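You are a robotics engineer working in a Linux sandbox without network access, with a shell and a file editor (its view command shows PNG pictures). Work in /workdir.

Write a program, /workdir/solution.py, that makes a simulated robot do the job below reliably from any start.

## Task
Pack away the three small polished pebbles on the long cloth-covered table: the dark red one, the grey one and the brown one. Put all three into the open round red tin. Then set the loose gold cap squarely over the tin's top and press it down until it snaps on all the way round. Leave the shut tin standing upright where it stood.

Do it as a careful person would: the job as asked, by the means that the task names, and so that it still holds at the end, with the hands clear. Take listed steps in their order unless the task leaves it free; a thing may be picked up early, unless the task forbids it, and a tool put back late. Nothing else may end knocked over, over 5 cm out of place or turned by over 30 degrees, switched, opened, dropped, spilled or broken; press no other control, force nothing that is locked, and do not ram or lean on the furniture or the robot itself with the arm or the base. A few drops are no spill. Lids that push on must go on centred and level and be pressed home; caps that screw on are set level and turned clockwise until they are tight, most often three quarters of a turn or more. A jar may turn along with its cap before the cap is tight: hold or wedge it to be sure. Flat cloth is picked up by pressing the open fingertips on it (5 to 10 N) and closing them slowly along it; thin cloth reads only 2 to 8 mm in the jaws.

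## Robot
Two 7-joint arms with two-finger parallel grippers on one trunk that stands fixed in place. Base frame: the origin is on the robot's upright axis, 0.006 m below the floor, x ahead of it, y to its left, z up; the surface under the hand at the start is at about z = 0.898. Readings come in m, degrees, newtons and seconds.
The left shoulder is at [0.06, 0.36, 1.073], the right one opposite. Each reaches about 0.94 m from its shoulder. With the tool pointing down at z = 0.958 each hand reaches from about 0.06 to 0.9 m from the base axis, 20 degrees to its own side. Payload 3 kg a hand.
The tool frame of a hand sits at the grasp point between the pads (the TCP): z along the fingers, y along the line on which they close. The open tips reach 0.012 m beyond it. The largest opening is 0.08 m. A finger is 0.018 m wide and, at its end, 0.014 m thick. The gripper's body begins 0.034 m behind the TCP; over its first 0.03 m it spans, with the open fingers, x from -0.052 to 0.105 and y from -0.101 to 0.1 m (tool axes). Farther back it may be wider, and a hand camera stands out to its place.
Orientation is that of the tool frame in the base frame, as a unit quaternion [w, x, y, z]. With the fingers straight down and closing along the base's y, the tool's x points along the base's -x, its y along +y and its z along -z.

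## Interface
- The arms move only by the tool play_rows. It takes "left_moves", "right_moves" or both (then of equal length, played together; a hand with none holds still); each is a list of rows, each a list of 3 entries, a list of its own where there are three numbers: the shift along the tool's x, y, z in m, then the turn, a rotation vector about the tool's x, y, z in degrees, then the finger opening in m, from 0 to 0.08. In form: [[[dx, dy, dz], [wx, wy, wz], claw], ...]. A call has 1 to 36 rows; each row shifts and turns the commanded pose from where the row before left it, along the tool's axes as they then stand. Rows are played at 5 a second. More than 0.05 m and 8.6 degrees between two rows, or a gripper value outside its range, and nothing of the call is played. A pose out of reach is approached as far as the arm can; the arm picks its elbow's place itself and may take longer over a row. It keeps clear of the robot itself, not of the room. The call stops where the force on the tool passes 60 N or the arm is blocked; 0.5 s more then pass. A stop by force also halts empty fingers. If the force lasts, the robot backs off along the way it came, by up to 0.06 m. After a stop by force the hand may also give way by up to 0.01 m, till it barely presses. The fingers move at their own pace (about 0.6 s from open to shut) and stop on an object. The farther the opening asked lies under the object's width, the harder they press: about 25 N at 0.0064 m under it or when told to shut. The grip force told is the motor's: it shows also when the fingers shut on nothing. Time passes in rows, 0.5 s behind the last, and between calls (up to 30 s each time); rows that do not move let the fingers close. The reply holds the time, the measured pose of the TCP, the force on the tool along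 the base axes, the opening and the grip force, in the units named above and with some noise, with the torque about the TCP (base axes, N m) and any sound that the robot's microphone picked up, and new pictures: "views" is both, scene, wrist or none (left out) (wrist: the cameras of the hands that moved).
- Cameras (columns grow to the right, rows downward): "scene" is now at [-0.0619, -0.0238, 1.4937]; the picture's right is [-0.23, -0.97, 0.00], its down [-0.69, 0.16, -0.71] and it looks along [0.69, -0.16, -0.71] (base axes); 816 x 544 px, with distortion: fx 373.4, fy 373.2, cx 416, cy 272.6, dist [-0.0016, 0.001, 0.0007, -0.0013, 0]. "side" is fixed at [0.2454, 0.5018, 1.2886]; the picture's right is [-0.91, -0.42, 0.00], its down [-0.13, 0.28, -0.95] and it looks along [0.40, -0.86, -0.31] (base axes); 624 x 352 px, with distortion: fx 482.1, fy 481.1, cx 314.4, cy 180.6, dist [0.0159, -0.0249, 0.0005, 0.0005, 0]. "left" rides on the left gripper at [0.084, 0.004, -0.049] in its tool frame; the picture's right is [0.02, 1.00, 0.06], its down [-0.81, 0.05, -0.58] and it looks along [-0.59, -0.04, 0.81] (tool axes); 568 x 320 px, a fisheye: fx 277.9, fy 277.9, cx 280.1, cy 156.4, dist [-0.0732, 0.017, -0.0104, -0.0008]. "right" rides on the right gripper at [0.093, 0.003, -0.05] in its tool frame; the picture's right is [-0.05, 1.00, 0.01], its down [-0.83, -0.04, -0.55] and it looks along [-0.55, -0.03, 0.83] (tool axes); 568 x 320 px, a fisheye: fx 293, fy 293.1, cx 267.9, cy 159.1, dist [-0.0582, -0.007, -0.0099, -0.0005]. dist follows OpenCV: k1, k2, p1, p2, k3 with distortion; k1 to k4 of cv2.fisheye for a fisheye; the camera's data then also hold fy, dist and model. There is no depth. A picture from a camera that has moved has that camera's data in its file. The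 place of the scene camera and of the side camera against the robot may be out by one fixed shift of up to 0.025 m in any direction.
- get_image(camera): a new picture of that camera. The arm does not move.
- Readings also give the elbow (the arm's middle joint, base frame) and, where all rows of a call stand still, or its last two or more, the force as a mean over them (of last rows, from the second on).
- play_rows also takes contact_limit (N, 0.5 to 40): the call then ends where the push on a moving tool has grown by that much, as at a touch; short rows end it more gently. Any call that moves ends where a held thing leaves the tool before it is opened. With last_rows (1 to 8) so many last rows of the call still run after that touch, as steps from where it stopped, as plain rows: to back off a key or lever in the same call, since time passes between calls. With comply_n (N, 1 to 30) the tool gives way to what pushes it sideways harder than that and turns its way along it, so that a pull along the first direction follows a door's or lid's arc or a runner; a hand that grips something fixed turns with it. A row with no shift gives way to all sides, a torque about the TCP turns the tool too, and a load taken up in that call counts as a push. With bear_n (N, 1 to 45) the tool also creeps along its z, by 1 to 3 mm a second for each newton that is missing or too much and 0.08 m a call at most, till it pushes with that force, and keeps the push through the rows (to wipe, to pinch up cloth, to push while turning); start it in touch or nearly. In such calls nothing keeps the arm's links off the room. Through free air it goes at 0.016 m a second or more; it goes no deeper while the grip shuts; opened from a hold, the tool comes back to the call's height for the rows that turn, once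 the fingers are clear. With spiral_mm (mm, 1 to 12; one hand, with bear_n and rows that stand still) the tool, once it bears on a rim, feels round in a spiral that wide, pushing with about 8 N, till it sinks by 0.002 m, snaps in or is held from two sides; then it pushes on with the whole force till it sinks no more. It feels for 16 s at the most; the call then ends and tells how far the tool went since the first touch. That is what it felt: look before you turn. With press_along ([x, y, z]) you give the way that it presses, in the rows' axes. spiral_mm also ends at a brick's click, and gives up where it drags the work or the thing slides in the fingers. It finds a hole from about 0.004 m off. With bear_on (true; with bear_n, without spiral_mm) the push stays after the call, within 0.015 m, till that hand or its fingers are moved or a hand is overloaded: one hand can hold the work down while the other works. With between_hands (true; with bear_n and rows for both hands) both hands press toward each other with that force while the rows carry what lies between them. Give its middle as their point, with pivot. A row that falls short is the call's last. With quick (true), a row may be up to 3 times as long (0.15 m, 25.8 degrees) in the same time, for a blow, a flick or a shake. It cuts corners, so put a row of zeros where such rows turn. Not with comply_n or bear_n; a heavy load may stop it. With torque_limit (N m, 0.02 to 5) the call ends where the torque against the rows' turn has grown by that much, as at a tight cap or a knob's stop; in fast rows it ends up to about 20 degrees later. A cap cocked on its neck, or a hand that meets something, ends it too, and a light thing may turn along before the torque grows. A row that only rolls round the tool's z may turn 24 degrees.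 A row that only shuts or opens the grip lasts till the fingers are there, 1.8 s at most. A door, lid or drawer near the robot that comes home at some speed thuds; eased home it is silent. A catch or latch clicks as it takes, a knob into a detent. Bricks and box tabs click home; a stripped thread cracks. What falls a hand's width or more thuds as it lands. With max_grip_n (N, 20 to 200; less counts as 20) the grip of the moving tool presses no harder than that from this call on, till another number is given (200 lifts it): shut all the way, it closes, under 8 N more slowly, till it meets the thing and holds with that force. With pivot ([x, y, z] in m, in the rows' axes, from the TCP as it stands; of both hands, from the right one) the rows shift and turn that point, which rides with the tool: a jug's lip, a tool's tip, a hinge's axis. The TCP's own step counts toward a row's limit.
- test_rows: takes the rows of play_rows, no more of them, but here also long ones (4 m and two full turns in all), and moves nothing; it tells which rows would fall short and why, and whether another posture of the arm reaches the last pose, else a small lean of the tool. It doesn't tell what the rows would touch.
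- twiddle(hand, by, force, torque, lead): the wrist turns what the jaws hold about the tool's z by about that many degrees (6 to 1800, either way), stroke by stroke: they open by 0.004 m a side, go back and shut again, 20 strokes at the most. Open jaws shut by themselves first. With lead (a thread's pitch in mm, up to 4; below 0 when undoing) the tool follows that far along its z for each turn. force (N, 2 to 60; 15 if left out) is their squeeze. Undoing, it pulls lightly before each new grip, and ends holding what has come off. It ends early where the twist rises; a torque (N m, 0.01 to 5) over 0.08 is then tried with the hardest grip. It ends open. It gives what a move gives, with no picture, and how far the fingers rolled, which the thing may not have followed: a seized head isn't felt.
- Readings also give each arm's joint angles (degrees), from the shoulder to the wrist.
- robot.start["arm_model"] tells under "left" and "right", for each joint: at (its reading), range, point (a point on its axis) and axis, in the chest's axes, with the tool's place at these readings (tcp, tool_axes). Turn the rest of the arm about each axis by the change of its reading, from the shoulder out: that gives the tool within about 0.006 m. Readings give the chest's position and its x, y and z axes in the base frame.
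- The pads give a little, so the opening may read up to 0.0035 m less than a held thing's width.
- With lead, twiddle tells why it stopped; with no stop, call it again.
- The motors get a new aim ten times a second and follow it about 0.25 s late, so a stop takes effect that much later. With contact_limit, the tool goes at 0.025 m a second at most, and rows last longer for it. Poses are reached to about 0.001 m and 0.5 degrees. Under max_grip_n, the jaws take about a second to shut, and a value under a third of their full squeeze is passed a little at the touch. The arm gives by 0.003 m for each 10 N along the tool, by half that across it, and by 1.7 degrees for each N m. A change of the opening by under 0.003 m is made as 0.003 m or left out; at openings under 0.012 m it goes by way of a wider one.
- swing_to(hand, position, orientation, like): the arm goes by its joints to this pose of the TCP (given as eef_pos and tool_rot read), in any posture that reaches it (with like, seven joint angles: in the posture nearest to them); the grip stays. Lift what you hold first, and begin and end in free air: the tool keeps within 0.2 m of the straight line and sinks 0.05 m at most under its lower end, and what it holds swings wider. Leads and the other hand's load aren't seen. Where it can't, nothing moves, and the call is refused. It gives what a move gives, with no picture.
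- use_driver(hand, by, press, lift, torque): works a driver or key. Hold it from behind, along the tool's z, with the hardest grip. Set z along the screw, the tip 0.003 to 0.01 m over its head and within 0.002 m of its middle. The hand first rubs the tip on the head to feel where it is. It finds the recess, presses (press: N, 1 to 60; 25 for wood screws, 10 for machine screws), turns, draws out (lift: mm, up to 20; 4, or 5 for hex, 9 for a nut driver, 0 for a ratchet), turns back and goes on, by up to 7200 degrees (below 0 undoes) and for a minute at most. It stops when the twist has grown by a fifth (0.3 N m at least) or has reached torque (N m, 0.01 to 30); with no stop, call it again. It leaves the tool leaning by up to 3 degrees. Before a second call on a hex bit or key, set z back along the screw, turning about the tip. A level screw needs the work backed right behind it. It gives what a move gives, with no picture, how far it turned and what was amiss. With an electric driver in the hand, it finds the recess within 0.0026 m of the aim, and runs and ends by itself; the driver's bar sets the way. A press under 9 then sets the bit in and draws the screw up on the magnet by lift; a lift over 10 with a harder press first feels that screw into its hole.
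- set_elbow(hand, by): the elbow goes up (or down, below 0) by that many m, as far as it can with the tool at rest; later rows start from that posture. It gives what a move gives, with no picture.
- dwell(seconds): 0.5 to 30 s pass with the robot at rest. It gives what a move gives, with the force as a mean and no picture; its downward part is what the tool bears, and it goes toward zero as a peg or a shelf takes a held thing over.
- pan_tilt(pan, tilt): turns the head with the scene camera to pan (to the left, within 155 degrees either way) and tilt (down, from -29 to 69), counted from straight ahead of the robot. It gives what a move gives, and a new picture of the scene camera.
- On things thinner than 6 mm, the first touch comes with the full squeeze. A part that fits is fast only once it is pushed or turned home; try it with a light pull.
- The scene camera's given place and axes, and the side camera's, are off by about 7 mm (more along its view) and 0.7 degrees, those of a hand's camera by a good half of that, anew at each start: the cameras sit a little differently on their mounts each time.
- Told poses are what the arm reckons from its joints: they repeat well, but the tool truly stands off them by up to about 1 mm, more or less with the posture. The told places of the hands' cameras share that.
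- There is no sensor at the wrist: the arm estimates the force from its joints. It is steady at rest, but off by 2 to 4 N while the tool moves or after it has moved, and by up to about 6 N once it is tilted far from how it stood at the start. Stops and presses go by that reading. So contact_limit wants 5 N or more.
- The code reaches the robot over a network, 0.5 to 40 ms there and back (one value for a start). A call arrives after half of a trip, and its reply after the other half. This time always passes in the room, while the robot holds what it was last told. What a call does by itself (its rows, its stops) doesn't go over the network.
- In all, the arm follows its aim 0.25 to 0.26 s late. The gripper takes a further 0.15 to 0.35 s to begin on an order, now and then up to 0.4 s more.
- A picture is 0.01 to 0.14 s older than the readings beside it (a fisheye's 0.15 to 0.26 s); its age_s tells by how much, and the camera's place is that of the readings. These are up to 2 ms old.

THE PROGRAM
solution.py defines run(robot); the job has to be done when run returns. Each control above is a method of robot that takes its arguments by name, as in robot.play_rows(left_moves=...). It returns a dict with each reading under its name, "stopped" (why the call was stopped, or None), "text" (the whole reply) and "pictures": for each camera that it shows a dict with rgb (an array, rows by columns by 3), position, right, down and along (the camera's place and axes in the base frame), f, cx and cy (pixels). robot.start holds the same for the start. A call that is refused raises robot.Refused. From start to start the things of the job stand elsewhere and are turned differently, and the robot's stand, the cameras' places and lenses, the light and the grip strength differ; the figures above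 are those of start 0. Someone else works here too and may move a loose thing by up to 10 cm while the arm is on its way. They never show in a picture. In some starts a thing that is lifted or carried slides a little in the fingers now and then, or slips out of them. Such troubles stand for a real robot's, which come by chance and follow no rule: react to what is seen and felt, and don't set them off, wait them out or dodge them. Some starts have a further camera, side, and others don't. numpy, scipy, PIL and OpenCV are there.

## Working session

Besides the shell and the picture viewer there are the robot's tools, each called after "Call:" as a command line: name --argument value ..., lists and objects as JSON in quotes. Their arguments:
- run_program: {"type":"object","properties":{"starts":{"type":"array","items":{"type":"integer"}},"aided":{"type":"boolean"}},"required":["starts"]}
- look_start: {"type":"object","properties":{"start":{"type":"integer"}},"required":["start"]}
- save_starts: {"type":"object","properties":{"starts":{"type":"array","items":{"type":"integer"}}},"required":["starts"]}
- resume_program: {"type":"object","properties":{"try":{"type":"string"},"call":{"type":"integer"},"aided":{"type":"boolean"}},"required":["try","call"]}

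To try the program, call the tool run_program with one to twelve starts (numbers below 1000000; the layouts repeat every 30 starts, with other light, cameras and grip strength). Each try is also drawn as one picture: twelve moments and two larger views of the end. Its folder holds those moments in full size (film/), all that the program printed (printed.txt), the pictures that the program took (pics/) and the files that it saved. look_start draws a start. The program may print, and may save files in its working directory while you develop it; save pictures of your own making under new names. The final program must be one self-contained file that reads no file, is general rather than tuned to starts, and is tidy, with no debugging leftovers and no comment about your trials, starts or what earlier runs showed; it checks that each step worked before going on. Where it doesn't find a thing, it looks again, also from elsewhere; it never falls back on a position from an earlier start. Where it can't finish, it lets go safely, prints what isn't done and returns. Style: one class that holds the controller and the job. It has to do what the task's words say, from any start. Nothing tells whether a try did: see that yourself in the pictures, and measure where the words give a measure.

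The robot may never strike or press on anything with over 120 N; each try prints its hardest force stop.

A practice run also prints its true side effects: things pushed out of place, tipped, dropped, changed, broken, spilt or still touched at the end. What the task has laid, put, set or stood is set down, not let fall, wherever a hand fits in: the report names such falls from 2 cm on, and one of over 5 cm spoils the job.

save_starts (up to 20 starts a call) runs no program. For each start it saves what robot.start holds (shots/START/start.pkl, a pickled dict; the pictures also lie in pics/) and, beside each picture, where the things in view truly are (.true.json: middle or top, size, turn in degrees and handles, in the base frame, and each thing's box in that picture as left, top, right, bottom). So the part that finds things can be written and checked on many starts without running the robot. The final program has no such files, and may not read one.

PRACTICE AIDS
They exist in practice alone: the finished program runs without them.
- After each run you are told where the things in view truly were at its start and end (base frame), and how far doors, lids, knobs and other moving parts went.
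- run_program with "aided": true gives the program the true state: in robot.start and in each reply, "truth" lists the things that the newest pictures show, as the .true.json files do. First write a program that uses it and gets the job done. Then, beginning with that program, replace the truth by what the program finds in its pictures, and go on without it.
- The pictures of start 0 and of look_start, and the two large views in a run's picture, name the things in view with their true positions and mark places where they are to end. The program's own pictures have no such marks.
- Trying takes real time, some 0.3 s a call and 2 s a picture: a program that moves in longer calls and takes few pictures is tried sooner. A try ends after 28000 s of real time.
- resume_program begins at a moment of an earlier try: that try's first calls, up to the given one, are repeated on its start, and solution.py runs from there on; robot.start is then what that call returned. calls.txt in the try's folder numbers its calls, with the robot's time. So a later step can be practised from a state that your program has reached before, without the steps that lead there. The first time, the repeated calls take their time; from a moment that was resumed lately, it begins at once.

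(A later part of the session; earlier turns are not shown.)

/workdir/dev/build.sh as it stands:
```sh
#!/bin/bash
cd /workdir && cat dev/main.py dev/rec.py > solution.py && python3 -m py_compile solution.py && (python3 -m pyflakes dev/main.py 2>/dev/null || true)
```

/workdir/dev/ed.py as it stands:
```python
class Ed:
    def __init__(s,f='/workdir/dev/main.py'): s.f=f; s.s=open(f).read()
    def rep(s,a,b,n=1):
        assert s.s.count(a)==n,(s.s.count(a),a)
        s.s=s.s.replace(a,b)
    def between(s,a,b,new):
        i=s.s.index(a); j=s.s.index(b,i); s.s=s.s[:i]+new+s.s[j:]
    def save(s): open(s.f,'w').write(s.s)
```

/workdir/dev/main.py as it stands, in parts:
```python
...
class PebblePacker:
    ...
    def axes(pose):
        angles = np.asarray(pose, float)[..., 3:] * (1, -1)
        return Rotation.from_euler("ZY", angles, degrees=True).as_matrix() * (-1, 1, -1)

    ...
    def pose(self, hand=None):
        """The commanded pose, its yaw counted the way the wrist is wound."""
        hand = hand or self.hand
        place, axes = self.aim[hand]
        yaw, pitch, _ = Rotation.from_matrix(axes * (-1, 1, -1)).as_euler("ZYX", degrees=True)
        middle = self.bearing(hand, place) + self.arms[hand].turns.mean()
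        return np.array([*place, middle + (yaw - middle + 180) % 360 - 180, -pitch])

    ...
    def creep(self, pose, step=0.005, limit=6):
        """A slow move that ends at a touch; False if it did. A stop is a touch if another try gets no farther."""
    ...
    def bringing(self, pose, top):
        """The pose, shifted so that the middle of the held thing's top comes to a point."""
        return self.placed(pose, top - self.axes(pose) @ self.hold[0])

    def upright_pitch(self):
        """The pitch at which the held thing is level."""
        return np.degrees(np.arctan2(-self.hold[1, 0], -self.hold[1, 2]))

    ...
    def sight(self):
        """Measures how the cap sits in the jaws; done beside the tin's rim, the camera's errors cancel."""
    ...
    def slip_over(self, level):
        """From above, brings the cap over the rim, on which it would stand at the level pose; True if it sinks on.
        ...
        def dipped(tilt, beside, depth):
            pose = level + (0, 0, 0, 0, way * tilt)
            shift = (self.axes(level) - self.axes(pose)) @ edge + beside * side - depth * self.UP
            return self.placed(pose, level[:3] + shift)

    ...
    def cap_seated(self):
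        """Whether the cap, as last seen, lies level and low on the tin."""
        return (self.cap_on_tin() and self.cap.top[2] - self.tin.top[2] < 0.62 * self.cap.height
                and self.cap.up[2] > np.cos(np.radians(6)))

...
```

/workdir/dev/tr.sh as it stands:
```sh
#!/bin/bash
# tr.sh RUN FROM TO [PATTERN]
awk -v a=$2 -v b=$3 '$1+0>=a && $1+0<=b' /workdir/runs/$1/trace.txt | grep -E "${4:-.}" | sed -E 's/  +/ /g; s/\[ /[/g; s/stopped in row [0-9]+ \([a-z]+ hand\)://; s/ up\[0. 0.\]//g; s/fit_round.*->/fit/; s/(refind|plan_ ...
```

```bash
cd /workdir && for r in 020_start101 017_start76 015_start63; do echo $r; awk '/> set_cap/{p=1} p' runs/$r/trace.txt | awk '/refind <tin/{p=1} /press_cap/{p=0} p' | grep -E "slip_over|sight|refind <tin|= creep" | sed -E 's/  +/ /g; s/\[ /[/g; s/stopped in row [0-9]+ \([a-z]+ hand\)://; s/ up\[0. 0.\]//g; s/(refind) .* ->/\1/; s/(garn|jasp|quar)\[[^]]*\]//g; s/the force on the tool change.?//; s/ w0.0[0-9]+//' | cut -c1-150 | head -34; done
```

```text
020_start101
 204 369.1 = refind True <tin [0.5799 -0.2268 1.0603] r32.13 h85.6 72/0.00 > TRUE  tea [0.581 -0.226 1.06 ]   lid[0.622 -0.189 1.113]
 206 370.5 = refind True <tin [0.5792 -0.2258 1.06 ] r32.04 h85.3 37/0.00 > TRUE  tea [0.581 -0.226 1.06 ]   lid[0.579 -0.226 1.112]
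 208 371.8 = sight -> None [-0.0009 0.001 -0.0012 0.0042 0.0059 -1. ] TRUE  tea [0.581 -0.226 1.06 ]   lid[0.579 -0.226 1.112]
 208 371.8 > slip_over [0.5803 -0.2266 1.0755 98.9095 -0.2387]
 210 375.1 = creep [0.5786 -0.2157 1.0864 98.9095 -12.2387] -> True at [0.5783 -0.2151 1.0861] F[-0.1 1.3 0.8] 
 213 380.0 = creep [0.5786 -0.2157 1.079 98.9095 -12.2387] 0.001 8 -> True at [0.5791 -0.2161 1.0789] F[-0.3 1. 0.7] 
 214 383.1 = creep [0.5802 -0.2256 1.079 98.9095 -12.2387] 0.001 8 -> True at [0.5805 -0.2263 1.079 ] F[-0.4 1.6 -0.3] 
 215 384.9 = creep [0.5805 -0.2278 1.0756 98.9095 -6.2387] 0.001 8 -> True at [0.5806 -0.2282 1.0756] F[-0.9 0.9 0.2] 
 216 386.6 = creep [0.5808 -0.2295 1.0721 98.9095 -0.2387] 0.001 8 -> True at [0.5809 -0.23 1.0725] F[-0.3 0.7 0.9] 
 217 388.3 = creep [0.5803 -0.2266 1.0704 98.9095 -0.2387] 0.001 8 -> True at [0.5809 -0.2268 1.0714] F[-0.4 1.2 0.4] 
 219 391.6 = creep [0.5803 -0.2266 1.0558 98.9095 -0.2387] 0.001 -> False at [0.5806 -0.2264 1.0686] F[-0.1 0.6 1.2]   
 219 391.6 < slip_over -> False 
 222 396.2 = refind True <tin [0.5801 -0.2263 1.0599] r31.99 h85.2 36/0.00 > TRUE  tea [0.58 -0.227 1.06 ]   lid[0.58 -0.226 1.107]
 224 397.5 = sight -> None [-0.0007 0.0007 0.0039 0.0037 0.0002 -1. ] TRUE  tea [0.58 -0.227 1.06 ]   lid[0.58 -0.227 1.107]
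 224 397.5 > slip_over [0.5799 -0.2272 1.0805 26.0545 -0.2142]
 226 400.9 = creep [0.5907 -0.2219 1.0912 26.0545 -12.2142] -> True at [0.5911 -0.2231 1.0912] F[0. 1.4 1.2] 
 228 404.6 = creep [0.5907 -0.2219 1.0838 26.0545 -12.2142] 0.001 8 -> True at [0.5908 -0.2219 1.084 ] F[0.1 0.8 1.1] 
 229 407.7 = creep [0.5817 -0.2263 1.0838 26.0545 -12.2142] 0.001 8 -> True at [0.582 -0.2263 1.0838] F[0.3 1.6 0.7] 
 230 409.6 = creep [0.5793 -0.2275 1.0806 26.0545 -6.2142] 0.001 8 -> True at [0.5793 -0.2276 1.0805] F[-0.7 0.1 0.5] 
 231 411.6 = creep [0.5772 -0.2285 1.0771 26.0545 -0.2142] 0.001 8 -> True at [0.577 -0.2285 1.0774] F[-0.4 1.9 0.1] 
 232 413.3 = creep [0.5799 -0.2272 1.0754 26.0545 -0.2142] 0.001 8 -> True at [0.5803 -0.2267 1.0758] F[-1. 1.1 0.2] 
 234 416.8 = creep [0.5799 -0.2272 1.0608 26.0545 -0.2142] 0.001 -> False at [0.5801 -0.2266 1.0724] F[-0.9 1.3 1.6]   
 234 416.8 < slip_over -> False 
 237 421.3 = refind True <tin [0.5806 -0.2264 1.0604] r32.14 h85.6 34/0.00 > TRUE  tea [0.58 -0.226 1.06 ]   lid[0.58 -0.227 1.103]
 239 422.6 = sight -> None [-0.0008 0.0005 0.007 0.0083 -0.0007 -1. ] TRUE  tea [0.58 -0.226 1.06 ]   lid[0.58 -0.227 1.103]
 239 422.6 > slip_over [0.5797 -0.2261 1.0841 -47.0009 -0.4767]
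 241 425.9 = creep [0.5884 -0.2354 1.0948 -47.0009 -12.4767] -> True at [0.5876 -0.2365 1.0947] F[-2.2 1.2 0.8] 
 243 429.6 = creep [0.5884 -0.2354 1.0874 -47.0009 -12.4767] 0.001 8 -> True at [0.5882 -0.235 1.0878] F[-1.9 0.7 1.1] 
 244 432.8 = creep [0.5816 -0.2281 1.0874 -47.0009 -12.4767] 0.001 8 -> True at [0.5822 -0.2277 1.0877] F[-1.6 0.9 0.2] 
 245 434.7 = creep [0.5795 -0.2259 1.0842 -47.0009 -6.4767] 0.001 8 -> True at [0.5799 -0.226 1.0848] F[-1. 0.6 1.5] 
 246 436.7 = creep [0.5777 -0.2239 1.0807 -47.0009 -0.4767] 0.001 8 -> True at [0.5779 -0.2235 1.0805] F[-0.6 0.2 1.8] 
 247 438.4 = creep [0.5797 -0.2261 1.079 -47.0009 -0.4767] 0.001 8 -> True at [0.5803 -0.2258 1.0789] F[-1. 1.4 1. ] 
 249 442.3 = creep [0.5797 -0.2261 1.0644 -47.0009 -0.4767] 0.001 -> False at [0.5797 -0.2258 1.0724] F[-0.4 0.4 1.9]   
 249 442.3 < slip_over -> True 
017_start76
 166 305.4 = refind True <tin [0.5993 -0.1923 0.9869] r31.40 h83.1 40/0.00 > TRUE 
 168 306.6 = sight -> None [-0.0007 0.0008 -0.0005 0.0071 0.001 -1. ] TRUE 
 168 306.6 > slip_over [0.6003 -0.1927 1.0022 107.798 -0.4097]
 170 309.9 = creep [0.597 -0.1823 1.0129 107.798 -12.4097] -> True at [0.597 -0.1822 1.0125] F[0.5 -0.5 1.2] 
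 171 312.4 = creep [0.597 -0.1823 1.0056 107.798 -12.4097] 0.001 8 -> True at [0.5972 -0.1825 1.0053] F[0.2 0.1 0.6] 
 172 315.3 = creep [0.6 -0.1918 1.0056 107.798 -12.4097] 0.001 8 -> True at [0.6004 -0.1912 1.005 ] F[-0.5 1.3 -0.4] 
 173 317.0 = creep [0.6007 -0.1939 1.0024 107.798 -6.4097] 0.001 8 -> True at [0.6007 -0.1936 1.0023] F[0.3 -2.1 1.5] 
 175 319.6 = creep [0.6012 -0.1956 0.9989 107.798 -0.4097] 0.001 8 -> False at [0.6013 -0.1951 1.0043] F[0.8 -0.3 2.5]   
 175 319.6 < slip_over -> False 
 178 324.0 = refind True <tin [0.6019 -0.1947 0.9869] r31.37 h83.0 40/0.00 > TRUE 
 180 325.2 = sight -> None [-0.0024 0.0005 0.0022 -0.0371 -0.0114 -0.9992] TRUE 
 180 325.2 > slip_over [0.6002 -0.1966 1.0048 34.9023 2.1261]
 182 328.4 = creep [0.6097 -0.19 1.0158 34.9023 -9.8739] -> True at [0.6094 -0.1889 1.0154] F[0.2 0.2 1.3] 
 185 333.2 = creep [0.6097 -0.19 1.0085 34.9023 -9.8739] 0.001 8 -> True at [0.6104 -0.19 1.0091] F[0.4 -0.5 0.9] 
 186 336.1 = creep [0.6015 -0.1957 1.0085 34.9023 -9.8739] 0.001 8 -> True at [0.6022 -0.1954 1.0087] F[0.4 -0.1 -0.8] 
 187 338.0 = creep [0.5995 -0.1971 1.0051 34.9023 -3.8739] 0.001 8 -> True at [0.6 -0.1968 1.0058] F[0.2 -0.7 1.2] 
 188 339.9 = creep [0.5978 -0.1983 1.0015 34.9023 2.1261] 0.001 8 -> True at [0.5983 -0.1982 1.0022] F[0.5 -1.1 0. ] 
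 189 341.6 = creep [0.6002 -0.1966 0.9999 34.9023 2.1261] 0.001 8 -> True at [0.6008 -0.1971 1.0001] F[-0.7 -0.6 0.2] 
 191 345.3 = creep [0.6002 -0.1966 0.986 34.9023 2.1261] 0.001 -> False at [0.6014 -0.1966 0.9951] F[-0.8 -1.7 3.8]   
 191 345.3 < slip_over -> True 
015_start63
 156 279.4 = refind True <tin [0.5813 0.1068 0.9499] r28.71 h76.1 42/0.58 > TRUE 
 158 280.6 = sight -> None [-0.0005 0.0012 0.0025 -0.0026 -0.0058 -1. ] TRUE 
 158 280.6 > slip_over [0.5807 0.1056 0.9673 -1.3605 0.1498]
 160 283.9 = creep [0.592 0.1054 0.9774 -1.3605 -11.8502] -> True at [0.5915 0.1057 0.9766] F[-1.5 0.3 0.5] 
 162 287.5 = creep [0.592 0.1054 0.9703 -1.3605 -11.8502] 0.001 8 -> True at [0.5925 0.1048 0.9703] F[-1.3 0.4 0.8] 
 163 290.4 = creep [0.582 0.1056 0.9703 -1.3605 -11.8502] 0.001 8 -> True at [0.5821 0.1053 0.9699] F[-1.3 0.8 -0.2] 
 164 292.1 = creep [0.5797 0.1057 0.9674 -1.3605 -5.8502] 0.001 8 -> True at [0.5798 0.1051 0.9673] F[-1.6 0.8 0.9] 
 166 295.5 = creep [0.5777 0.1057 0.9643 -1.3605 0.1498] 0.001 8 -> True at [0.5785 0.1057 0.9687] F[-0.1 1.4 6.2] 
 168 299.1 = creep [0.5807 0.1056 0.9628 -1.3605 0.1498] 0.001 8 -> False at [0.5817 0.1056 0.9679] F[0. 0.2 0.1]   
 168 299.1 < slip_over -> False 
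 171 303.6 = refind True <tin [0.5794 0.1063 0.95 ] r28.71 h76.1 47/0.65 > TRUE 
 173 304.8 = sight -> None [-0.0053 0.0014 0.0044 -0.0591 -0.0015 -0.9983] TRUE 
 173 304.8 > slip_over [0.579 0.1006 0.969 71.6476 3.3872]
 175 307.8 = creep [0.5827 0.1117 0.9801 71.6476 -8.6128] -> True at [0.5832 0.112 0.9794] F[-0.3 0.9 0.1] 
 177 311.5 = creep [0.5827 0.1117 0.973 71.6476 -8.6128] 0.001 8 -> True at [0.5823 0.1121 0.9726] F[-0.8 0.4 0.8] 
 178 314.4 = creep [0.5796 0.1022 0.973 71.6476 -8.6128] 0.001 8 -> True at [0.5799 0.1023 0.9732] F[-0.2 1.9 -0.4] 
 179 316.3 = creep [0.5788 0.0998 0.9696 71.6476 -2.6128] 0.001 8 -> True at [0.5781 0.0998 0.97 ] F[-0.4 1.1 -0.9] 
 180 318.2 = creep [0.5781 0.0977 0.966 71.6476 3.3872] 0.001 8 -> True at [0.5781 0.0981 0.9662] F[-0.6 0.1 0.2] 
 181 319.9 = creep [0.579 0.1006 0.9645 71.6476 3.3872] 0.001 8 -> True at [0.5786 0.1003 0.9646] F[-1.4 -0.7 0.6] 
 183 324.2 = creep [0.579 0.1006 0.9511 71.6476 3.3872] 0.001 -> False at [0.579 0.1006 0.9585] F[-0.6 -0.5 1.9]   
 183 324.2 < slip_over -> True 
```

```bash
cd /workdir && grep -c "self.setbacks" dev/main.py; cat > /tmp/e3.py <<'EOF'
import sys; sys.path.insert(0,'/workdir/dev')
from ed import Ed
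e=Ed()
e.rep('''        """Measures how the cap sits in the jaws; done beside the tin's rim, the camera's errors cancel."""
''','''        """Measures where the held cap is and how it sits in the jaws; False if it is not seen there."""
''')
e.rep('''        if not seen:
            raise RuntimeError("the cap does not sit in the jaws as it was taken")
        self.hold = np.array([seen.top - place, seen.up]) @ axes
''','''        if seen:
            self.cap.top, self.cap.up = seen.top, seen.up
            self.hold = np.array([seen.top - place, seen.up]) @ axes
        return bool(seen)
''')
e.rep('''on which it would stand at the level pose; True if it sinks on.
''','''on which it would stand at the level pose; True if it is borne.
''')
e.rep('''        touched = not self.creep(dipped(0, 0, cap.height + 0.003), 0.001)
        return touched and level[2] - self.pose()[2] > 0.5 * cap.height
''','''        return not self.creep(dipped(0, 0, cap.height + 0.003), 0.001)
''')
e.rep('''            self.sight()
            pose[4] = self.upright_pitch()
            if self.slip_over(self.bringing(pose, tin.top + cap.height * self.UP)) or self.snapped:
                cap.top, cap.up = self.pose()[:3] + self.axes(pose) @ self.hold[0], self.UP
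''','''            if not self.sight():
                raise RuntimeError("the cap does not sit in the jaws as it was taken")
            pose[4] = self.upright_pitch()
            borne = self.slip_over(self.bringing(pose, tin.top + cap.height * self.UP))
            self.sight()
            if borne and self.cap_seated() or self.snapped:
''')
e.rep('''    ROUNDS = 16
''','''    ROUNDS = 16
    REPEATS = 6
''')
e.rep('''        self.failed, self.missed, self.lost_by_tin = [], [], []
''','''        self.failed, self.missed, self.lost_by_tin, self.setbacks = [], [], [], []
''')
e.rep('''            print("Setback:", setback)
''','''            print("Setback:", setback)
            self.setbacks.append(str(setback))
''')
e.rep('''            if done:
                break
        if self.attempt''','''            if done or any(self.setbacks.count(setback) >= self.REPEATS for setback in self.setbacks):
                break
        if self.attempt''')
e.save()
EOF
python3 /tmp/e3.py && dev/build.sh && awk 'length>120{print FILENAME": "FNR}' dev/main.py; cp solution.py /tmp/solution_021.py; echo ok
```

```text
0
ok
```

Call:
run_program --starts '[101,91,94,95,96,98,99,100,102,104,107,109]'

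```text
start 101: the program ran to its end; ended at 350 s after 201 calls; force stops 0; side effects: none; picture: runs/021_start101/film.png
truly, at the start (base frame, m): garnet pebble middle [0.609, -0.11, 0.985], turned -70.0 degrees; tea tin middle [0.583, -0.226, 1.018], turned -80.0 degrees; quartz pebble middle [0.75, 0.052, 0.984], turned -22.0 degrees; jasper pebble middle [0.457, -0.031, 0.984], turned 175.0 degrees; lid middle [0.695, -0.133, 0.983], turned 2.0 degrees; sewing machine start button middle [0.717, -0.607, 1.152], slid to -0.0 (shut 0.0, open 0.003); sewing machine presser foot lever middle [0.74, -0.568, 1.104], slid to 0.0 (shut 0.0, open 0.015)
truly, at the end (base frame, m): garnet pebble middle [0.576, -0.237, 0.985], turned -76.0 degrees; tea tin middle [0.583, -0.226, 1.018], turned -81.0 degrees; quartz pebble middle [0.573, -0.216, 0.999], turned -128.0 degrees; jasper pebble middle [0.598, -0.223, 0.991], turned -61.0 degrees; lid middle [0.583, -0.226, 1.055], turned 3.0 degrees; stiff felt patch middle [0.529, -0.6, 0.977], turned -2.0 degrees; key ring middle [0.597, 0.617, 1.012], turned 4.0 degrees
truly, parts that move: sewing machine start button slides from 0 (shut) to 3 (open) mm: -0 at the start, -0 to -0 on the way, -0 at the end; sewing machine presser foot lever slides from 0 (shut) to 15 (open) mm: 0 at the start, 0 to 0 on the way, 0 at the end; wall switch craft lamp rocker turns from -5 (shut) to 5 (open) degrees: 5 at the start, 5 to 5 on the way, 5 at the end; wall switch living lamp rocker turns from -5 (shut) to 5 (open) degrees: 5 at the start, 5 to 5 on the way, 5 at the end; floor heating thermostat plus button slides from 0 (shut) to 3 (open) mm: -0 at the start, -0 to -0 on the way, -0 at the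 end; floor heating thermostat minus button slides from 0 (shut) to 3 (open) mm: -0 at the start, -0 to -0 on the way, -0 at the end; copper round bell turns from -14 (shut) to 14 (open) degrees: -0 at the start, -0 to -0 on the way, -0 at the end; floor heating thermostat power button slides from 0 (shut) to 3 (open) mm: -0 at the start, -0 to -0 on the way, -0 at the end
The three pebbles are in the tin and its cap has snapped on.
cpu 31 s, robot 350 s, 201 calls

start 91: the program ran to its end; ended at 377 s after 210 calls; force stops 0; side effects: none; picture: runs/021_start91/film.png
truly, at the start (base frame, m): garnet pebble middle [0.612, -0.133, 1.012], turned 19.0 degrees; tea tin middle [0.689, 0.013, 1.05], turned 29.0 degrees; quartz pebble middle [0.452, -0.252, 1.011], turned -84.0 degrees; jasper pebble middle [0.53, 0.184, 1.012], turned -68.0 degrees
truly, at the end (base frame, m): garnet pebble middle [0.686, 0.031, 1.017], turned 33.0 degrees; tea tin middle [0.689, 0.012, 1.05], turned 31.0 degrees; quartz pebble middle [0.677, 0.004, 1.016], turned -45.0 degrees; jasper pebble middle [0.704, 0.015, 1.016], turned 75.0 degrees; book middle [0.631, 0.468, 1.024], turned 25.0 degrees; key ring middle [0.669, 0.443, 1.044], turned 53.0 degrees; book middle [0.655, 0.462, 1.009], turned 21.0 degrees; book middle [0.685, 0.471, 1.036], turned 18.0 degrees
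truly, parts that move: large round bell turns from -14 (shut) to 14 (open) degrees: 0 at the start, 0 to 0 on the way, 0 at the end; sewing machine presser foot lever slides from 0 (shut) to 15 (open) mm: 0 at the start, 0 to 0 on the way, 0 at the end; sewing machine start button slides from 0 (shut) to 3 (open) mm: -0 at the start, -0 to -0 on the way, -0 at the end
The three pebbles are in the tin and its cap has snapped on.
cpu 31 s, robot 376 s, 210 calls

start 94: the program ran to its end; ended at 377 s after 217 calls; force stops 0; side effects: none; picture: runs/021_start94/film.png
truly, at the start (base frame, m): garnet pebble middle [0.636, -0.2, 0.898], turned -25.0 degrees; tea tin middle [0.675, 0.175, 0.926], turned -112.0 degrees; quartz pebble middle [0.534, 0.365, 0.897], turned -35.0 degrees; jasper pebble middle [0.592, 0.383, 0.897], turned -65.0 degrees; wall switch craft lamp rocker middle [0.849, 0.474, 1.233], turned to 5.0 degrees (shut -5.0, open 5.0); wall switch living lamp rocker middle [0.846, 0.504, 1.233], turned to 5.0 degrees (shut -5.0, open 5.0); copper round bell middle [0.804, 0.582, 1.28], turned to -0.0 degrees (shut -14.0, open 14.0); floor heating thermostat plus button middle [0.838, 0.55, 1.203], slid to -0.0 (shut 0.0, open 0.003); lid middle [0.698, -0.051, 0.896], turned 4.0 degrees; floor heating thermostat power button middle [0.833, 0.599, 1.203], slid to -0.0 (shut 0.0, open 0.003); air conditioning thermostat plus button middle [0.829, 0.642, 1.193], slid to -0.0 (shut 0.0, open 0.003); letter middle [0.727, 0.35, 0.889], its own corners [[0.674, 0.247, 0.889], [0.793, 0.255, 0.889], [0.78, 0.454, 0.889], [0.661, 0.446, 0.889]], 100% lying open; key ring middle [0.611, 0.564, 0.924], turned -22.0 degrees;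 book middle [0.64, 0.556, 0.917], turned -57.0 degrees; air conditioning thermostat minus button middle [0.826, 0.667, 1.193], slid to -0.0 (shut 0.0, open 0.003); large round bell middle [0.791, 0.705, 1.288], turned to 0.0 degrees (shut -14.0, open 14.0)
truly, at the end (base frame, m): garnet pebble middle [0.676, 0.16, 0.903], turned -167.0 degrees; tea tin middle [0.675, 0.175, 0.926], turned -111.0 degrees; quartz pebble middle [0.687, 0.179, 0.9], turned -66.0 degrees; jasper pebble middle [0.664, 0.178, 0.902], turned -83.0 degrees; stiff felt patch middle [0.587, -0.465, 0.891], turned 61.0 degrees; lid middle [0.675, 0.175, 0.958], turned 1.0 degrees; sewing machine start button middle [0.74, -0.474, 1.051], slid to -0.0 (shut 0.0, open 0.003); key ring middle [0.611, 0.564, 0.924], turned -22.0 degrees; stiff felt patch middle [0.548, -0.601, 0.891], turned 12.0 degrees; sewing machine presser foot lever middle [0.76, -0.439, 1.007], slid to 0.0 (shut 0.0, open 0.014); book middle [0.64, 0.556, 0.917], turned -57.0 degrees
truly, parts that move: wall switch craft lamp rocker turns from -5 (shut) to 5 (open) degrees: 5 at the start, 5 to 5 on the way, 5 at the end; wall switch living lamp rocker turns from -5 (shut) to 5 (open) degrees: 5 at the start, 5 to 5 on the way, 5 at the end; copper round bell turns from -14 (shut) to 14 (open) degrees: -0 at the start, -0 to -0 on the way, -0 at the end; floor heating thermostat plus button slides from 0 (shut) to 3 (open) mm: -0 at the start, -0 to -0 on the way, -0 at the end; floor heating thermostat power button slides from 0 (shut) to 3 (open) mm: -0 at the start, -0 to -0 on the way, -0 at the end; air conditioning thermostat plus button slides from 0 (shut) to 3 (open) mm: -0 at the start, -0 to -0 on the way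, -0 at the end; air conditioning thermostat minus button slides from 0 (shut) to 3 (open) mm: -0 at the start, -0 to -0 on the way, -0 at the end; large round bell turns from -14 (shut) to 14 (open) degrees: 0 at the start, 0 to 0 on the way, 0 at the end
The three pebbles are in the tin and its cap has snapped on.
cpu 32 s, robot 377 s, 217 calls

start 95: the program ran to its end; ended at 361 s after 211 calls; force stops 0; side effects: none; picture: runs/021_start95/film.png
truly, at the start (base frame, m): garnet pebble middle [0.66, -0.25, 0.879], turned 133.0 degrees; tea tin middle [0.647, -0.031, 0.911], turned 56.0 degrees; quartz pebble middle [0.568, 0.036, 0.878], turned 13.0 degrees; jasper pebble middle [0.693, 0.278, 0.878], turned -148.0 degrees; sewing machine start button middle [0.691, -0.562, 1.027], slid to -0.0 (shut 0.0, open 0.003); sewing machine presser foot lever middle [0.716, -0.531, 0.984], slid to 0.0 (shut 0.0, open 0.013); lid middle [0.713, -0.154, 0.878], turned -3.0 degrees; sewing machine needle bar middle [0.723, -0.565, 0.985], slid to 0.0 (shut 0.0, open 0.018); wall switch craft lamp rocker middle [0.944, 0.327, 1.203], turned to 5.0 degrees (shut -5.0, open 5.0); charging pad middle [0.805, -0.303, 0.877], turned -4.0 degrees; wall switch living lamp rocker middle [0.946, 0.356, 1.203], turned to 5.0 degrees (shut -5.0, open 5.0); charging pad plug middle [0.896, -0.447, 0.99], turned -94.0 degrees; stiff felt patch middle [0.544, -0.543, 0.872], turned -25.0 degrees; copper round bell middle [0.918, 0.438, 1.249], turned to -0.0 degrees (shut -14.0, open 14.0); floor heating thermostat plus button middle [0.946, 0.401, 1.174], slid to -0.0 (shut 0.0, open 0.003); charging pad cord middle [0.861, -0.426, 0.895]
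truly, at the end (base frame, m): garnet pebble middle [0.634, -0.032, 0.883], turned 97.0 degrees; tea tin middle [0.646, -0.03, 0.911], turned 56.0 degrees; quartz pebble middle [0.647, -0.047, 0.885], turned -177.0 degrees; jasper pebble middle [0.66, -0.026, 0.884], turned -36.0 degrees; stiff felt patch middle [0.544, -0.543, 0.872], turned -25.0 degrees; stiff felt patch middle [0.489, -0.62, 0.872], turned 54.0 degrees; sewing machine presser foot lever middle [0.716, -0.531, 0.984], slid to 0.0 (shut 0.0, open 0.013); key ring middle [0.694, 0.513, 0.905], turned -42.0 degrees
truly, parts that move: sewing machine start button slides from 0 (shut) to 3 (open) mm: -0 at the start, -0 to -0 on the way, -0 at the end; sewing machine presser foot lever slides from 0 (shut) to 13 (open) mm: 0 at the start, 0 to 0 on the way, 0 at the end; sewing machine needle bar slides from 0 (shut) to 18 (open) mm: 0 at the start, 0 to 0 on the way, 0 at the end; wall switch craft lamp rocker turns from -5 (shut) to 5 (open) degrees: 5 at the start, 5 to 5 on the way, 5 at the end; wall switch living lamp rocker turns from -5 (shut) to 5 (open) degrees: 5 at the start, 5 to 5 on the way, 5 at the end; copper round bell turns from -14 (shut) to 14 (open) degrees: -0 at the start, -0 to -0 on the way, -0 at the end; floor heating thermostat plus button slides from 0 (shut) to 3 (open) mm: -0 at the start, -0 to -0 on the way, -0 at the end; floor heating thermostat minus button slides from 0 (shut) to 3 (open) mm: -0 at the start, -0 to -0 on the way, -0 at the end
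The three pebbles are in the tin and its cap has snapped on.
cpu 31 s, robot 362 s, 211 calls

start 96: the program ran to its end; ended at 354 s after 201 calls; force stops 0; side effects: none; picture: runs/021_start96/film.png
truly, at the start (base frame, m): garnet pebble middle [0.643, 0.066, 0.992], turned -156.0 degrees; tea tin middle [0.588, -0.162, 1.026], turned 134.0 degrees; quartz pebble middle [0.681, 0.206, 0.991], turned -79.0 degrees; jasper pebble middle [0.837, 0.083, 0.992], turned 53.0 degrees; lid middle [0.743, -0.129, 0.991], turned -2.0 degrees; charging pad middle [0.863, -0.293, 0.99], turned 1.0 degrees; sewing machine presser foot lever middle [0.783, -0.56, 1.112], slid to 0.0 (shut 0.0, open 0.015); sewing machine start button middle [0.758, -0.597, 1.16], slid to -0.0 (shut 0.0, open 0.003)
truly, at the end (base frame, m): garnet pebble middle [0.58, -0.175, 0.993], turned -41.0 degrees; tea tin middle [0.588, -0.163, 1.026], turned 132.0 degrees; quartz pebble middle [0.601, -0.168, 0.998], turned -55.0 degrees; jasper pebble middle [0.585, -0.147, 0.998], turned -167.0 degrees; lid middle [0.588, -0.163, 1.064], turned -1.0 degrees; stiff felt patch middle [0.513, -0.554, 0.985], turned -11.0 degrees
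truly, parts that move: sewing machine presser foot lever slides from 0 (shut) to 15 (open) mm: 0 at the start, 0 to 0 on the way, 0 at the end; sewing machine start button slides from 0 (shut) to 3 (open) mm: -0 at the start, -0 to -0 on the way, -0 at the end; wall switch craft lamp rocker turns from -5 (shut) to 5 (open) degrees: 5 at the start, 5 to 5 on the way, 5 at the end; wall switch living lamp rocker turns from -5 (shut) to 5 (open) degrees: 5 at the start, 5 to 5 on the way, 5 at the end; copper round bell turns from -14 (shut) to 14 (open) degrees: -0 at the start, -0 to -0 on the way, -0 at the end; sewing machine needle bar slides from 0 (shut) to 21 (open) mm: 0 at the start, 0 to 0 on the way, 0 at the end
The three pebbles are in the tin and its cap has snapped on.
cpu 30 s, robot 354 s, 201 calls

start 98: the program ran to its end; ended at 353 s after 202 calls; force stops 0; side effects: none; picture: runs/021_start98/film.png
truly, at the start (base frame, m): garnet pebble middle [0.624, -0.077, 0.901], turned 12.0 degrees; tea tin middle [0.507, 0.113, 0.932], turned -158.0 degrees; quartz pebble middle [0.579, 0.054, 0.9], turned 70.0 degrees; jasper pebble middle [0.745, 0.069, 0.901], turned -117.0 degrees; lid middle [0.697, -0.087, 0.9], turned 8.0 degrees; wall switch craft lamp rocker middle [0.864, 0.41, 1.232], turned to 5.0 degrees (shut -5.0, open 5.0); wall switch living lamp rocker middle [0.863, 0.44, 1.232], turned to 5.0 degrees (shut -5.0, open 5.0); copper round bell middle [0.825, 0.52, 1.279], turned to -0.0 degrees (shut -14.0, open 14.0); charging pad middle [0.794, -0.245, 0.898], turned 3.0 degrees; letter middle [0.737, 0.295, 0.892], its own corners [[0.679, 0.195, 0.892], [0.797, 0.196, 0.892], [0.794, 0.394, 0.892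], [0.677, 0.393, 0.892]], 100% lying open; sewing machine presser foot lever middle [0.728, -0.487, 1.009], slid to 0.0 (shut 0.0, open 0.014); sewing machine start button middle [0.706, -0.521, 1.052], slid to -0.0 (shut 0.0, open 0.003)
truly, at the end (base frame, m): garnet pebble middle [0.506, 0.124, 0.905], turned 0.0 degrees; tea tin middle [0.507, 0.112, 0.932], turned -158.0 degrees; quartz pebble middle [0.518, 0.106, 0.904], turned 91.0 degrees; jasper pebble middle [0.494, 0.106, 0.907], turned -1.0 degrees; lid middle [0.507, 0.112, 0.968], turned 7.0 degrees; stiff felt patch middle [0.551, -0.521, 0.894], turned -20.0 degrees; key ring middle [0.578, 0.577, 0.927], turned -52.0 degrees; book middle [0.597, 0.556, 0.92], turned -87.0 degrees; sewing machine presser foot lever middle [0.728, -0.487, 1.009], slid to 0.0 (shut 0.0, open 0.014); book middle [0.597, 0.582, 0.897], turned -84.0 degrees; book middle [0.608, 0.6, 0.909], turned -80.0 degrees
truly, parts that move: wall switch craft lamp rocker turns from -5 (shut) to 5 (open) degrees: 5 at the start, 5 to 5 on the way, 5 at the end; wall switch living lamp rocker turns from -5 (shut) to 5 (open) degrees: 5 at the start, 5 to 5 on the way, 5 at the end; copper round bell turns from -14 (shut) to 14 (open) degrees: -0 at the start, -0 to -0 on the way, -0 at the end; sewing machine presser foot lever slides from 0 (shut) to 14 (open) mm: 0 at the start, 0 to 0 on the way, 0 at the end; sewing machine start button slides from 0 (shut) to 3 (open) mm: -0 at the start, -0 to -0 on the way, -0 at the end; sewing machine needle bar slides from 0 (shut) to 19 (open) mm: 0 at the start, 0 to 0 on the way, 0 at the end; air conditioning thermostat minus button slides from 0 (shut) to 3 (open) mm: -0 at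 the start, -0 to -0 on the way, -0 at the end
The three pebbles are in the tin and its cap has snapped on.
cpu 31 s, robot 353 s, 202 calls

start 99: the program ran to its end; ended at 347 s after 198 calls; force stops 0; side effects: none; picture: runs/021_start99/film.png
truly, at the start (base frame, m): garnet pebble middle [0.819, -0.143, 0.909], turned -175.0 degrees; tea tin middle [0.625, -0.229, 0.938], turned -5.0 degrees; quartz pebble middle [0.567, -0.032, 0.908], turned -17.0 degrees; jasper pebble middle [0.672, 0.138, 0.908], turned 21.0 degrees; wall switch craft lamp rocker middle [0.948, 0.274, 1.246], turned to 5.0 degrees (shut -5.0, open 5.0); wall switch living lamp rocker middle [0.95, 0.304, 1.246], turned to 5.0 degrees (shut -5.0, open 5.0); letter middle [0.805, 0.172, 0.9], its own corners [[0.736, 0.078, 0.9], [0.855, 0.066, 0.9], [0.875, 0.266, 0.9], [0.756, 0.278, 0.9]], 100% lying open; floor heating thermostat plus button middle [0.95, 0.351, 1.216], slid to -0.0 (shut 0.0, open 0.003); copper round bell middle [0.921, 0.389, 1.294], turned to -0.0 degrees (shut -14.0, open 14.0); floor heating thermostat minus button middle [0.951, 0.376, 1.216], slid to -0.0 (shut 0.0, open 0.003); key ring middle [0.721, 0.394, 0.936], turned 16.0 degrees; lid middle [0.723, -0.232, 0.907], turned -2.0 degrees
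truly, at the end (base frame, m): garnet pebble middle [0.628, -0.241, 0.909], turned -29.0 degrees; tea tin middle [0.625, -0.228, 0.938], turned -3.0 degrees; quartz pebble middle [0.636, -0.222, 0.913], turned -46.0 degrees; jasper pebble middle [0.613, -0.222, 0.915], turned -89.0 degrees; lid middle [0.625, -0.228, 0.971], turned 1.0 degrees; key ring middle [0.721, 0.394, 0.936], turned 16.0 degrees; book middle [0.712, 0.43, 0.918], turned -12.0 degrees
truly, parts that move: wall switch craft lamp rocker turns from -5 (shut) to 5 (open) degrees: 5 at the start, 5 to 5 on the way, 5 at the end; wall switch living lamp rocker turns from -5 (shut) to 5 (open) degrees: 5 at the start, 5 to 5 on the way, 5 at the end; floor heating thermostat plus button slides from 0 (shut) to 3 (open) mm: -0 at the start, -0 to -0 on the way, -0 at the end; copper round bell turns from -14 (shut) to 14 (open) degrees: -0 at the start, -0 to -0 on the way, -0 at the end; floor heating thermostat minus button slides from 0 (shut) to 3 (open) mm: -0 at the start, -0 to -0 on the way, -0 at the end; floor heating thermostat power button slides from 0 (shut) to 3 (open) mm: -0 at the start, -0 to -0 on the way, -0 at the end; sewing machine presser foot lever slides from 0 (shut) to 14 (open) mm: 0 at the start, 0 to 0 on the way, 0 at the end; sewing machine start button slides from 0 (shut) to 3 (open) mm: -0 at the start, -0 to -0 on the way, -0 at the end
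The three pebbles are in the tin and its cap has snapped on.
cpu 31 s, robot 347 s, 198 calls

start 100: the program ran to its end; ended at 352 s after 203 calls; force stops 0; side effects: none; picture: runs/021_start100/film.png
truly, at the start (base frame, m): garnet pebble middle [0.617, -0.097, 0.985], turned -70.0 degrees; tea tin middle [0.547, -0.183, 1.02], turned -158.0 degrees; quartz pebble middle [0.486, 0.301, 0.984], turned 118.0 degrees; jasper pebble middle [0.626, 0.132, 0.985], turned -179.0 degrees; lid middle [0.709, -0.103, 0.984], turned 10.0 degrees; sewing machine start button middle [0.75, -0.574, 1.152], slid to -0.0 (shut 0.0, open 0.003)
truly, at the end (base frame, m): garnet pebble middle [0.538, -0.193, 0.986], turned -60.0 degrees; tea tin middle [0.549, -0.182, 1.02], turned -157.0 degrees; quartz pebble middle [0.554, -0.165, 0.996], turned 90.0 degrees; jasper pebble middle [0.561, -0.189, 0.991], turned -66.0 degrees; lid middle [0.549, -0.182, 1.061], turned 8.0 degrees; stiff felt patch middle [0.554, -0.569, 0.977], turned 39.0 degrees; key ring middle [0.599, 0.56, 1.012], turned 1.0 degrees; book middle [0.629, 0.565, 1.005], turned -34.0 degrees; book middle [0.607, 0.579, 0.981], turned -31.0 degrees; book middle [0.598, 0.602, 0.994], turned -27.0 degrees
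truly, parts that move: sewing machine start button slides from 0 (shut) to 3 (open) mm: -0 at the start, -0 to -0 on the way, -0 at the end; wall switch craft lamp rocker turns from -5 (shut) to 5 (open) degrees: 5 at the start, 5 to 5 on the way, 5 at the end; wall switch living lamp rocker turns from -5 (shut) to 5 (open) degrees: 5 at the start, 5 to 5 on the way, 5 at the end; sewing machine presser foot lever slides from 0 (shut) to 15 (open) mm: 0 at the start, 0 to 0 on the way, 0 at the end; sewing machine needle bar slides from 0 (shut) to 21 (open) mm: 0 at the start, 0 to 0 on the way, 0 at the end
The three pebbles are in the tin and its cap has snapped on.
cpu 31 s, robot 352 s, 203 calls

start 102: the program ran to its end; ended at 384 s after 207 calls; force stops 0; side effects: none; picture: runs/021_start102/film.png
truly, at the start (base frame, m): garnet pebble middle [0.582, -0.222, 1.03], turned 54.0 degrees; tea tin middle [0.667, 0.068, 1.067], turned -95.0 degrees; quartz pebble middle [0.757, 0.243, 1.029], turned 113.0 degrees; jasper pebble middle [0.726, 0.401, 1.029], turned 128.0 degrees
truly, at the end (base frame, m): garnet pebble middle [0.672, 0.079, 1.031], turned 169.0 degrees; tea tin middle [0.666, 0.066, 1.067], turned -96.0 degrees; quartz pebble middle [0.648, 0.067, 1.033], turned -55.0 degrees; jasper pebble middle [0.676, 0.053, 1.036], turned 27.0 degrees; stiff felt patch middle [0.505, -0.632, 1.022], turned 2.0 degrees; lid middle [0.666, 0.066, 1.108], turned 51.0 degrees
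truly, parts that move: wall switch craft lamp rocker turns from -5 (shut) to 5 (open) degrees: 5 at the start, 5 to 5 on the way, 5 at the end; wall switch living lamp rocker turns from -5 (shut) to 5 (open) degrees: 5 at the start, 5 to 5 on the way, 5 at the end; sewing machine presser foot lever slides from 0 (shut) to 16 (open) mm: 0 at the start, 0 to 0 on the way, 0 at the end; sewing machine start button slides from 0 (shut) to 3 (open) mm: -0 at the start, -0 to -0 on the way, -0 at the end; sewing machine needle bar slides from 0 (shut) to 21 (open) mm: 0 at the start, 0 to 0 on the way, 0 at the end; copper round bell turns from -14 (shut) to 14 (open) degrees: -0 at the start, -0 to -0 on the way, -0 at the end
The three pebbles are in the tin and its cap has snapped on.
cpu 31 s, robot 384 s, 207 calls

start 104: the program ran to its end; ended at 367 s after 204 calls; force stops 0; side effects: none; picture: runs/021_start104/film.png
truly, at the start (base frame, m): garnet pebble middle [0.785, -0.174, 1.012], turned -90.0 degrees; tea tin middle [0.505, -0.049, 1.049], turned -175.0 degrees; quartz pebble middle [0.592, -0.2, 1.011], turned -164.0 degrees; jasper pebble middle [0.571, 0.172, 1.011], turned 8.0 degrees; lid middle [0.682, -0.222, 1.011], turned -7.0 degrees; charging pad middle [0.766, -0.392, 1.01], turned -4.0 degrees; sewing machine presser foot lever middle [0.66, -0.656, 1.135], slid to 0.0 (shut 0.0, open 0.016); sewing machine start button middle [0.631, -0.692, 1.184], slid to -0.0 (shut 0.0, open 0.003); charging pad plug middle [0.87, -0.56, 1.141], turned -94.0 degrees; sewing machine needle bar middle [0.668, -0.697, 1.136], slid to 0.0 (shut 0.0, open 0.021); charging pad cord middle [0.829, -0.536, 1.031]
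truly, at the end (base frame, m): garnet pebble middle [0.499, -0.062, 1.016], turned 75.0 degrees; tea tin middle [0.506, -0.049, 1.049], turned -174.0 degrees; quartz pebble middle [0.504, -0.034, 1.015], turned -56.0 degrees; jasper pebble middle [0.52, -0.052, 1.016], turned 16.0 degrees; lid middle [0.506, -0.049, 1.091], turned -9.0 degrees; key ring middle [0.644, 0.495, 1.043], turned -19.0 degrees; stiff felt patch middle [0.443, -0.615, 1.004], turned -48.0 degrees; book middle [0.675, 0.488, 1.035], turned -54.0 degrees; book middle [0.657, 0.512, 1.009], turned -51.0 degrees; book middle [0.658, 0.536, 1.023], turned -47.0 degrees
truly, parts that move: sewing machine presser foot lever slides from 0 (shut) to 16 (open) mm: 0 at the start, 0 to 0 on the way, 0 at the end; sewing machine start button slides from 0 (shut) to 3 (open) mm: -0 at the start, -0 to -0 on the way, -0 at the end; sewing machine needle bar slides from 0 (shut) to 21 (open) mm: 0 at the start, 0 to 0 on the way, 0 at the end; air conditioning thermostat plus button slides from 0 (shut) to 3 (open) mm: -0 at the start, -0 to -0 on the way, -0 at the end; air conditioning thermostat minus button slides from 0 (shut) to 3 (open) mm: -0 at the start, -0 to -0 on the way, -0 at the end
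The three pebbles are in the tin and its cap has snapped on.
cpu 31 s, robot 367 s, 204 calls

start 107: the program ran to its end; ended at 424 s after 241 calls; force stops 0; side effects: none; picture: runs/021_start107/film.png
truly, at the start (base frame, m): garnet pebble middle [0.594, -0.115, 0.986], turned -45.0 degrees; tea tin middle [0.552, 0.253, 1.019], turned 90.0 degrees; quartz pebble middle [0.801, 0.198, 0.985], turned 89.0 degrees; jasper pebble middle [0.468, 0.296, 0.985], turned -155.0 degrees; lid middle [0.738, -0.086, 0.984], turned 12.0 degrees; key ring middle [0.599, 0.584, 1.013], turned 9.0 degrees; book middle [0.628, 0.593, 1.005], turned -26.0 degrees
truly, at the end (base frame, m): garnet pebble middle [0.541, 0.265, 1.002], turned -131.0 degrees; tea tin middle [0.553, 0.255, 1.019], turned 91.0 degrees; quartz pebble middle [0.566, 0.253, 0.989], turned 107.0 degrees; jasper pebble middle [0.54, 0.251, 0.99], turned 156.0 degrees; lid middle [0.553, 0.255, 1.058], turned 13.0 degrees; key ring middle [0.599, 0.584, 1.013], turned 9.0 degrees; stiff felt patch middle [0.591, -0.563, 0.978], turned 42.0 degrees; book middle [0.628, 0.593, 1.005], turned -26.0 degrees
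truly, parts that move: wall switch craft lamp rocker turns from -5 (shut) to 5 (open) degrees: 5 at the start, 5 to 5 on the way, 5 at the end; wall switch living lamp rocker turns from -5 (shut) to 5 (open) degrees: 5 at the start, 5 to 5 on the way, 5 at the end; sewing machine presser foot lever slides from 0 (shut) to 15 (open) mm: 0 at the start, 0 to 0 on the way, 0 at the end; sewing machine start button slides from 0 (shut) to 3 (open) mm: -0 at the start, -0 to -0 on the way, -0 at the end; sewing machine needle bar slides from 0 (shut) to 21 (open) mm: 0 at the start, 0 to 0 on the way, 0 at the end
Setback: the cap slipped out of the fingers
The three pebbles are in the tin and its cap has snapped on.
cpu 39 s, robot 424 s, 241 calls

start 109: the program ran to its end; ended at 369 s after 212 calls; force stops 0; side effects: none; picture: runs/021_start109/film.png
truly, at the start (base frame, m): garnet pebble middle [0.642, 0.003, 0.898], turned 17.0 degrees; tea tin middle [0.801, -0.079, 0.925], turned 150.0 degrees; quartz pebble middle [0.807, 0.069, 0.897], turned 151.0 degrees; jasper pebble middle [0.633, 0.329, 0.897], turned -115.0 degrees; wall switch craft lamp rocker middle [0.858, 0.413, 1.228], turned to 5.0 degrees (shut -5.0, open 5.0); wall switch living lamp rocker middle [0.855, 0.443, 1.228], turned to 5.0 degrees (shut -5.0, open 5.0); sewing machine start button middle [0.749, -0.519, 1.048], slid to -0.0 (shut 0.0, open 0.003); sewing machine presser foot lever middle [0.768, -0.484, 1.005], slid to 0.0 (shut 0.0, open 0.014); floor heating thermostat plus button middle [0.847, 0.488, 1.198], slid to -0.0 (shut 0.0, open 0.003); copper round bell middle [0.813, 0.52, 1.274], turned to -0.0 degrees (shut -14.0, open 14.0);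 floor heating thermostat minus button middle [0.845, 0.512, 1.198], slid to -0.0 (shut 0.0, open 0.003); sewing machine needle bar middle [0.781, -0.518, 1.006], slid to 0.0 (shut 0.0, open 0.019); lid middle [0.722, -0.106, 0.896], turned 10.0 degrees; floor heating thermostat power button middle [0.842, 0.537, 1.198], slid to -0.0 (shut 0.0, open 0.003); charging pad middle [0.821, -0.241, 0.896], turned 6.0 degrees; stiff felt patch middle [0.486, -0.503, 0.891], turned -17.0 degrees
truly, at the end (base frame, m): garnet pebble middle [0.806, -0.093, 0.901], turned -159.0 degrees; tea tin middle [0.805, -0.079, 0.925], turned 152.0 degrees; quartz pebble middle [0.812, -0.072, 0.9], turned -171.0 degrees; jasper pebble middle [0.792, -0.077, 0.903], turned 76.0 degrees; stiff felt patch middle [0.486, -0.503, 0.891], turned -17.0 degrees; key ring middle [0.595, 0.552, 0.923], turned 27.0 degrees; book middle [0.576, 0.585, 0.906], turned -1.0 degrees; book middle [0.618, 0.568, 0.916], turned -8.0 degrees; book middle [0.592, 0.571, 0.894], turned -5.0 degrees; sewing machine start button middle [0.749, -0.519, 1.048], slid to -0.0 (shut 0.0, open 0.003)
truly, parts that move: wall switch craft lamp rocker turns from -5 (shut) to 5 (open) degrees: 5 at the start, 5 to 5 on the way, 5 at the end; wall switch living lamp rocker turns from -5 (shut) to 5 (open) degrees: 5 at the start, 5 to 5 on the way, 5 at the end; sewing machine start button slides from 0 (shut) to 3 (open) mm: -0 at the start, -0 to -0 on the way, -0 at the end; sewing machine presser foot lever slides from 0 (shut) to 14 (open) mm: 0 at the start, 0 to 0 on the way, 0 at the end; floor heating thermostat plus button slides from 0 (shut) to 3 (open) mm: -0 at the start, -0 to -0 on the way, -0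 at the end; copper round bell turns from -14 (shut) to 14 (open) degrees: -0 at the start, -0 to -0 on the way, -0 at the end; floor heating thermostat minus button slides from 0 (shut) to 3 (open) mm: -0 at the start, -0 to -0 on the way, -0 at the end; sewing machine needle bar slides from 0 (shut) to 19 (open) mm: 0 at the start, 0 to 0 on the way, 0 at the end
The three pebbles are in the tin and its cap has snapped on.
cpu 31 s, robot 368 s, 212 calls
```

```bash
cd /workdir && for d in runs/021_*; do echo $d $(grep -c "sight  -> True" $d/trace.txt) $(grep -c "sight  -> False" $d/trace.txt) $(grep -c "> slip_over" $d/trace.txt) $(grep -c "snap" $d/trace.txt); done | tr '\n' ';'; echo; n=$(grep -m1 "! " runs/021_start107/trace.txt | awk '{print $1}'); dev/tr.sh 021_start107 $((n-6)) $n . 200; cat > dev/ends.py <<'EOF'
import sys, glob, pickle, numpy as np, cv2
ims = []
for pat in sys.argv[1:]:
    for d in sorted(glob.glob('/workdir/runs/' + pat)):
        f = sorted(glob.glob(d + '/pics/*.png'))[-1]
        im = cv2.resize(cv2.imread(f), (426, 240)); cv2.putText(im, d.split('/')[-1], (5, 16), 0, 0.55, (255, 255, 255), 1); ims.append(im)
while len(ims) % 3: ims.append(ims[0] * 0)
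cv2.imwrite('/tmp/m.png', np.vstack([np.hstack(ims[i:i + 3]) for i in range(0, len(ims), 3)]))
EOF
./py dev/ends.py 021_start91 021_start95 021_start109 017_start65 017_start73 021_start107; ls runs/021_start91/film
```

```text
runs/021_start100 2 0 1 1;runs/021_start101 2 0 1 1;runs/021_start102 2 0 1 1;runs/021_start104 2 0 1 1;runs/021_start107 2 0 1 1;runs/021_start109 2 0 1 1;runs/021_start91 2 0 1 1;runs/021_start94 2 0 1 1;runs/021_start95 2 0 1 1;runs/021_start96 2 0 1 1;runs/021_start98 2 0 1 1;runs/021_start99 2 0 1 1;
 152 271.4 = move [0.7378 -0.0864 1.0178 136.996 -15. ] -> True at [0.7383 -0.0865 1.0178] F[-0.5 -1. -1. ] 
 152 271.4 = settle [0.7378 -0.0864 1.0178 136.996 -15. ] -> None at [0.7383 -0.0865 1.0178] F[-0.5 -1. -1. ] 
 153 274.9 = move [0.7378 -0.0864 0.9933 136.996 -15. ] 0.002 -> True at [0.7379 -0.0863 0.9939] F[-1.8 1.1 -0.6] 
 153 274.9 = creep [0.7378 -0.0864 0.9933 136.996 -15. ] 0.002 -> True at [0.7379 -0.0863 0.9939] F[-1.8 1.1 -0.6] 
 155 277.6 = grip 0 -> None at [0.7378 -0.0862 0.994 ] F[-1.8 1.1 -0.5] w0.0699 
 156 279.5 = move [0.7378 -0.0864 1.0283 136.996 -15. ] 0.008 -> True at [0.7376 -0.0863 1.0286] F[0.8 2. -0.5] w0.0699 
 157 281.4 = move [0.7378 -0.0864 1.1143 136.996 -15. ] 0.02 -> True at [0.7375 -0.0861 1.1151] F[0.8 -0.2 -1.7] w0.0699 
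 157 281.4 < take -> True 
 157 281.4 = best_pose [right,[0.552 0.254 1.0683 227.056 -14.9906]] 
 157 281.4 > travel [0.552 0.254 1.0683 227.056 -14.9906]
 158 282.6 ! travel RuntimeError('the cap slipped out of the fingers')
 158 282.6 ! set_cap RuntimeError('the cap slipped out of the fingers')
 158 282.6 ! advance RuntimeError('the cap slipped out of the fingers')
00_0s.png
01_18s.png
02_45s.png
03_73s.png
04_97s.png
05_125s.png
06_150s.png
07_190s.png
08_225s.png
09_267s.png
10_329s.png
11_377s.png
```

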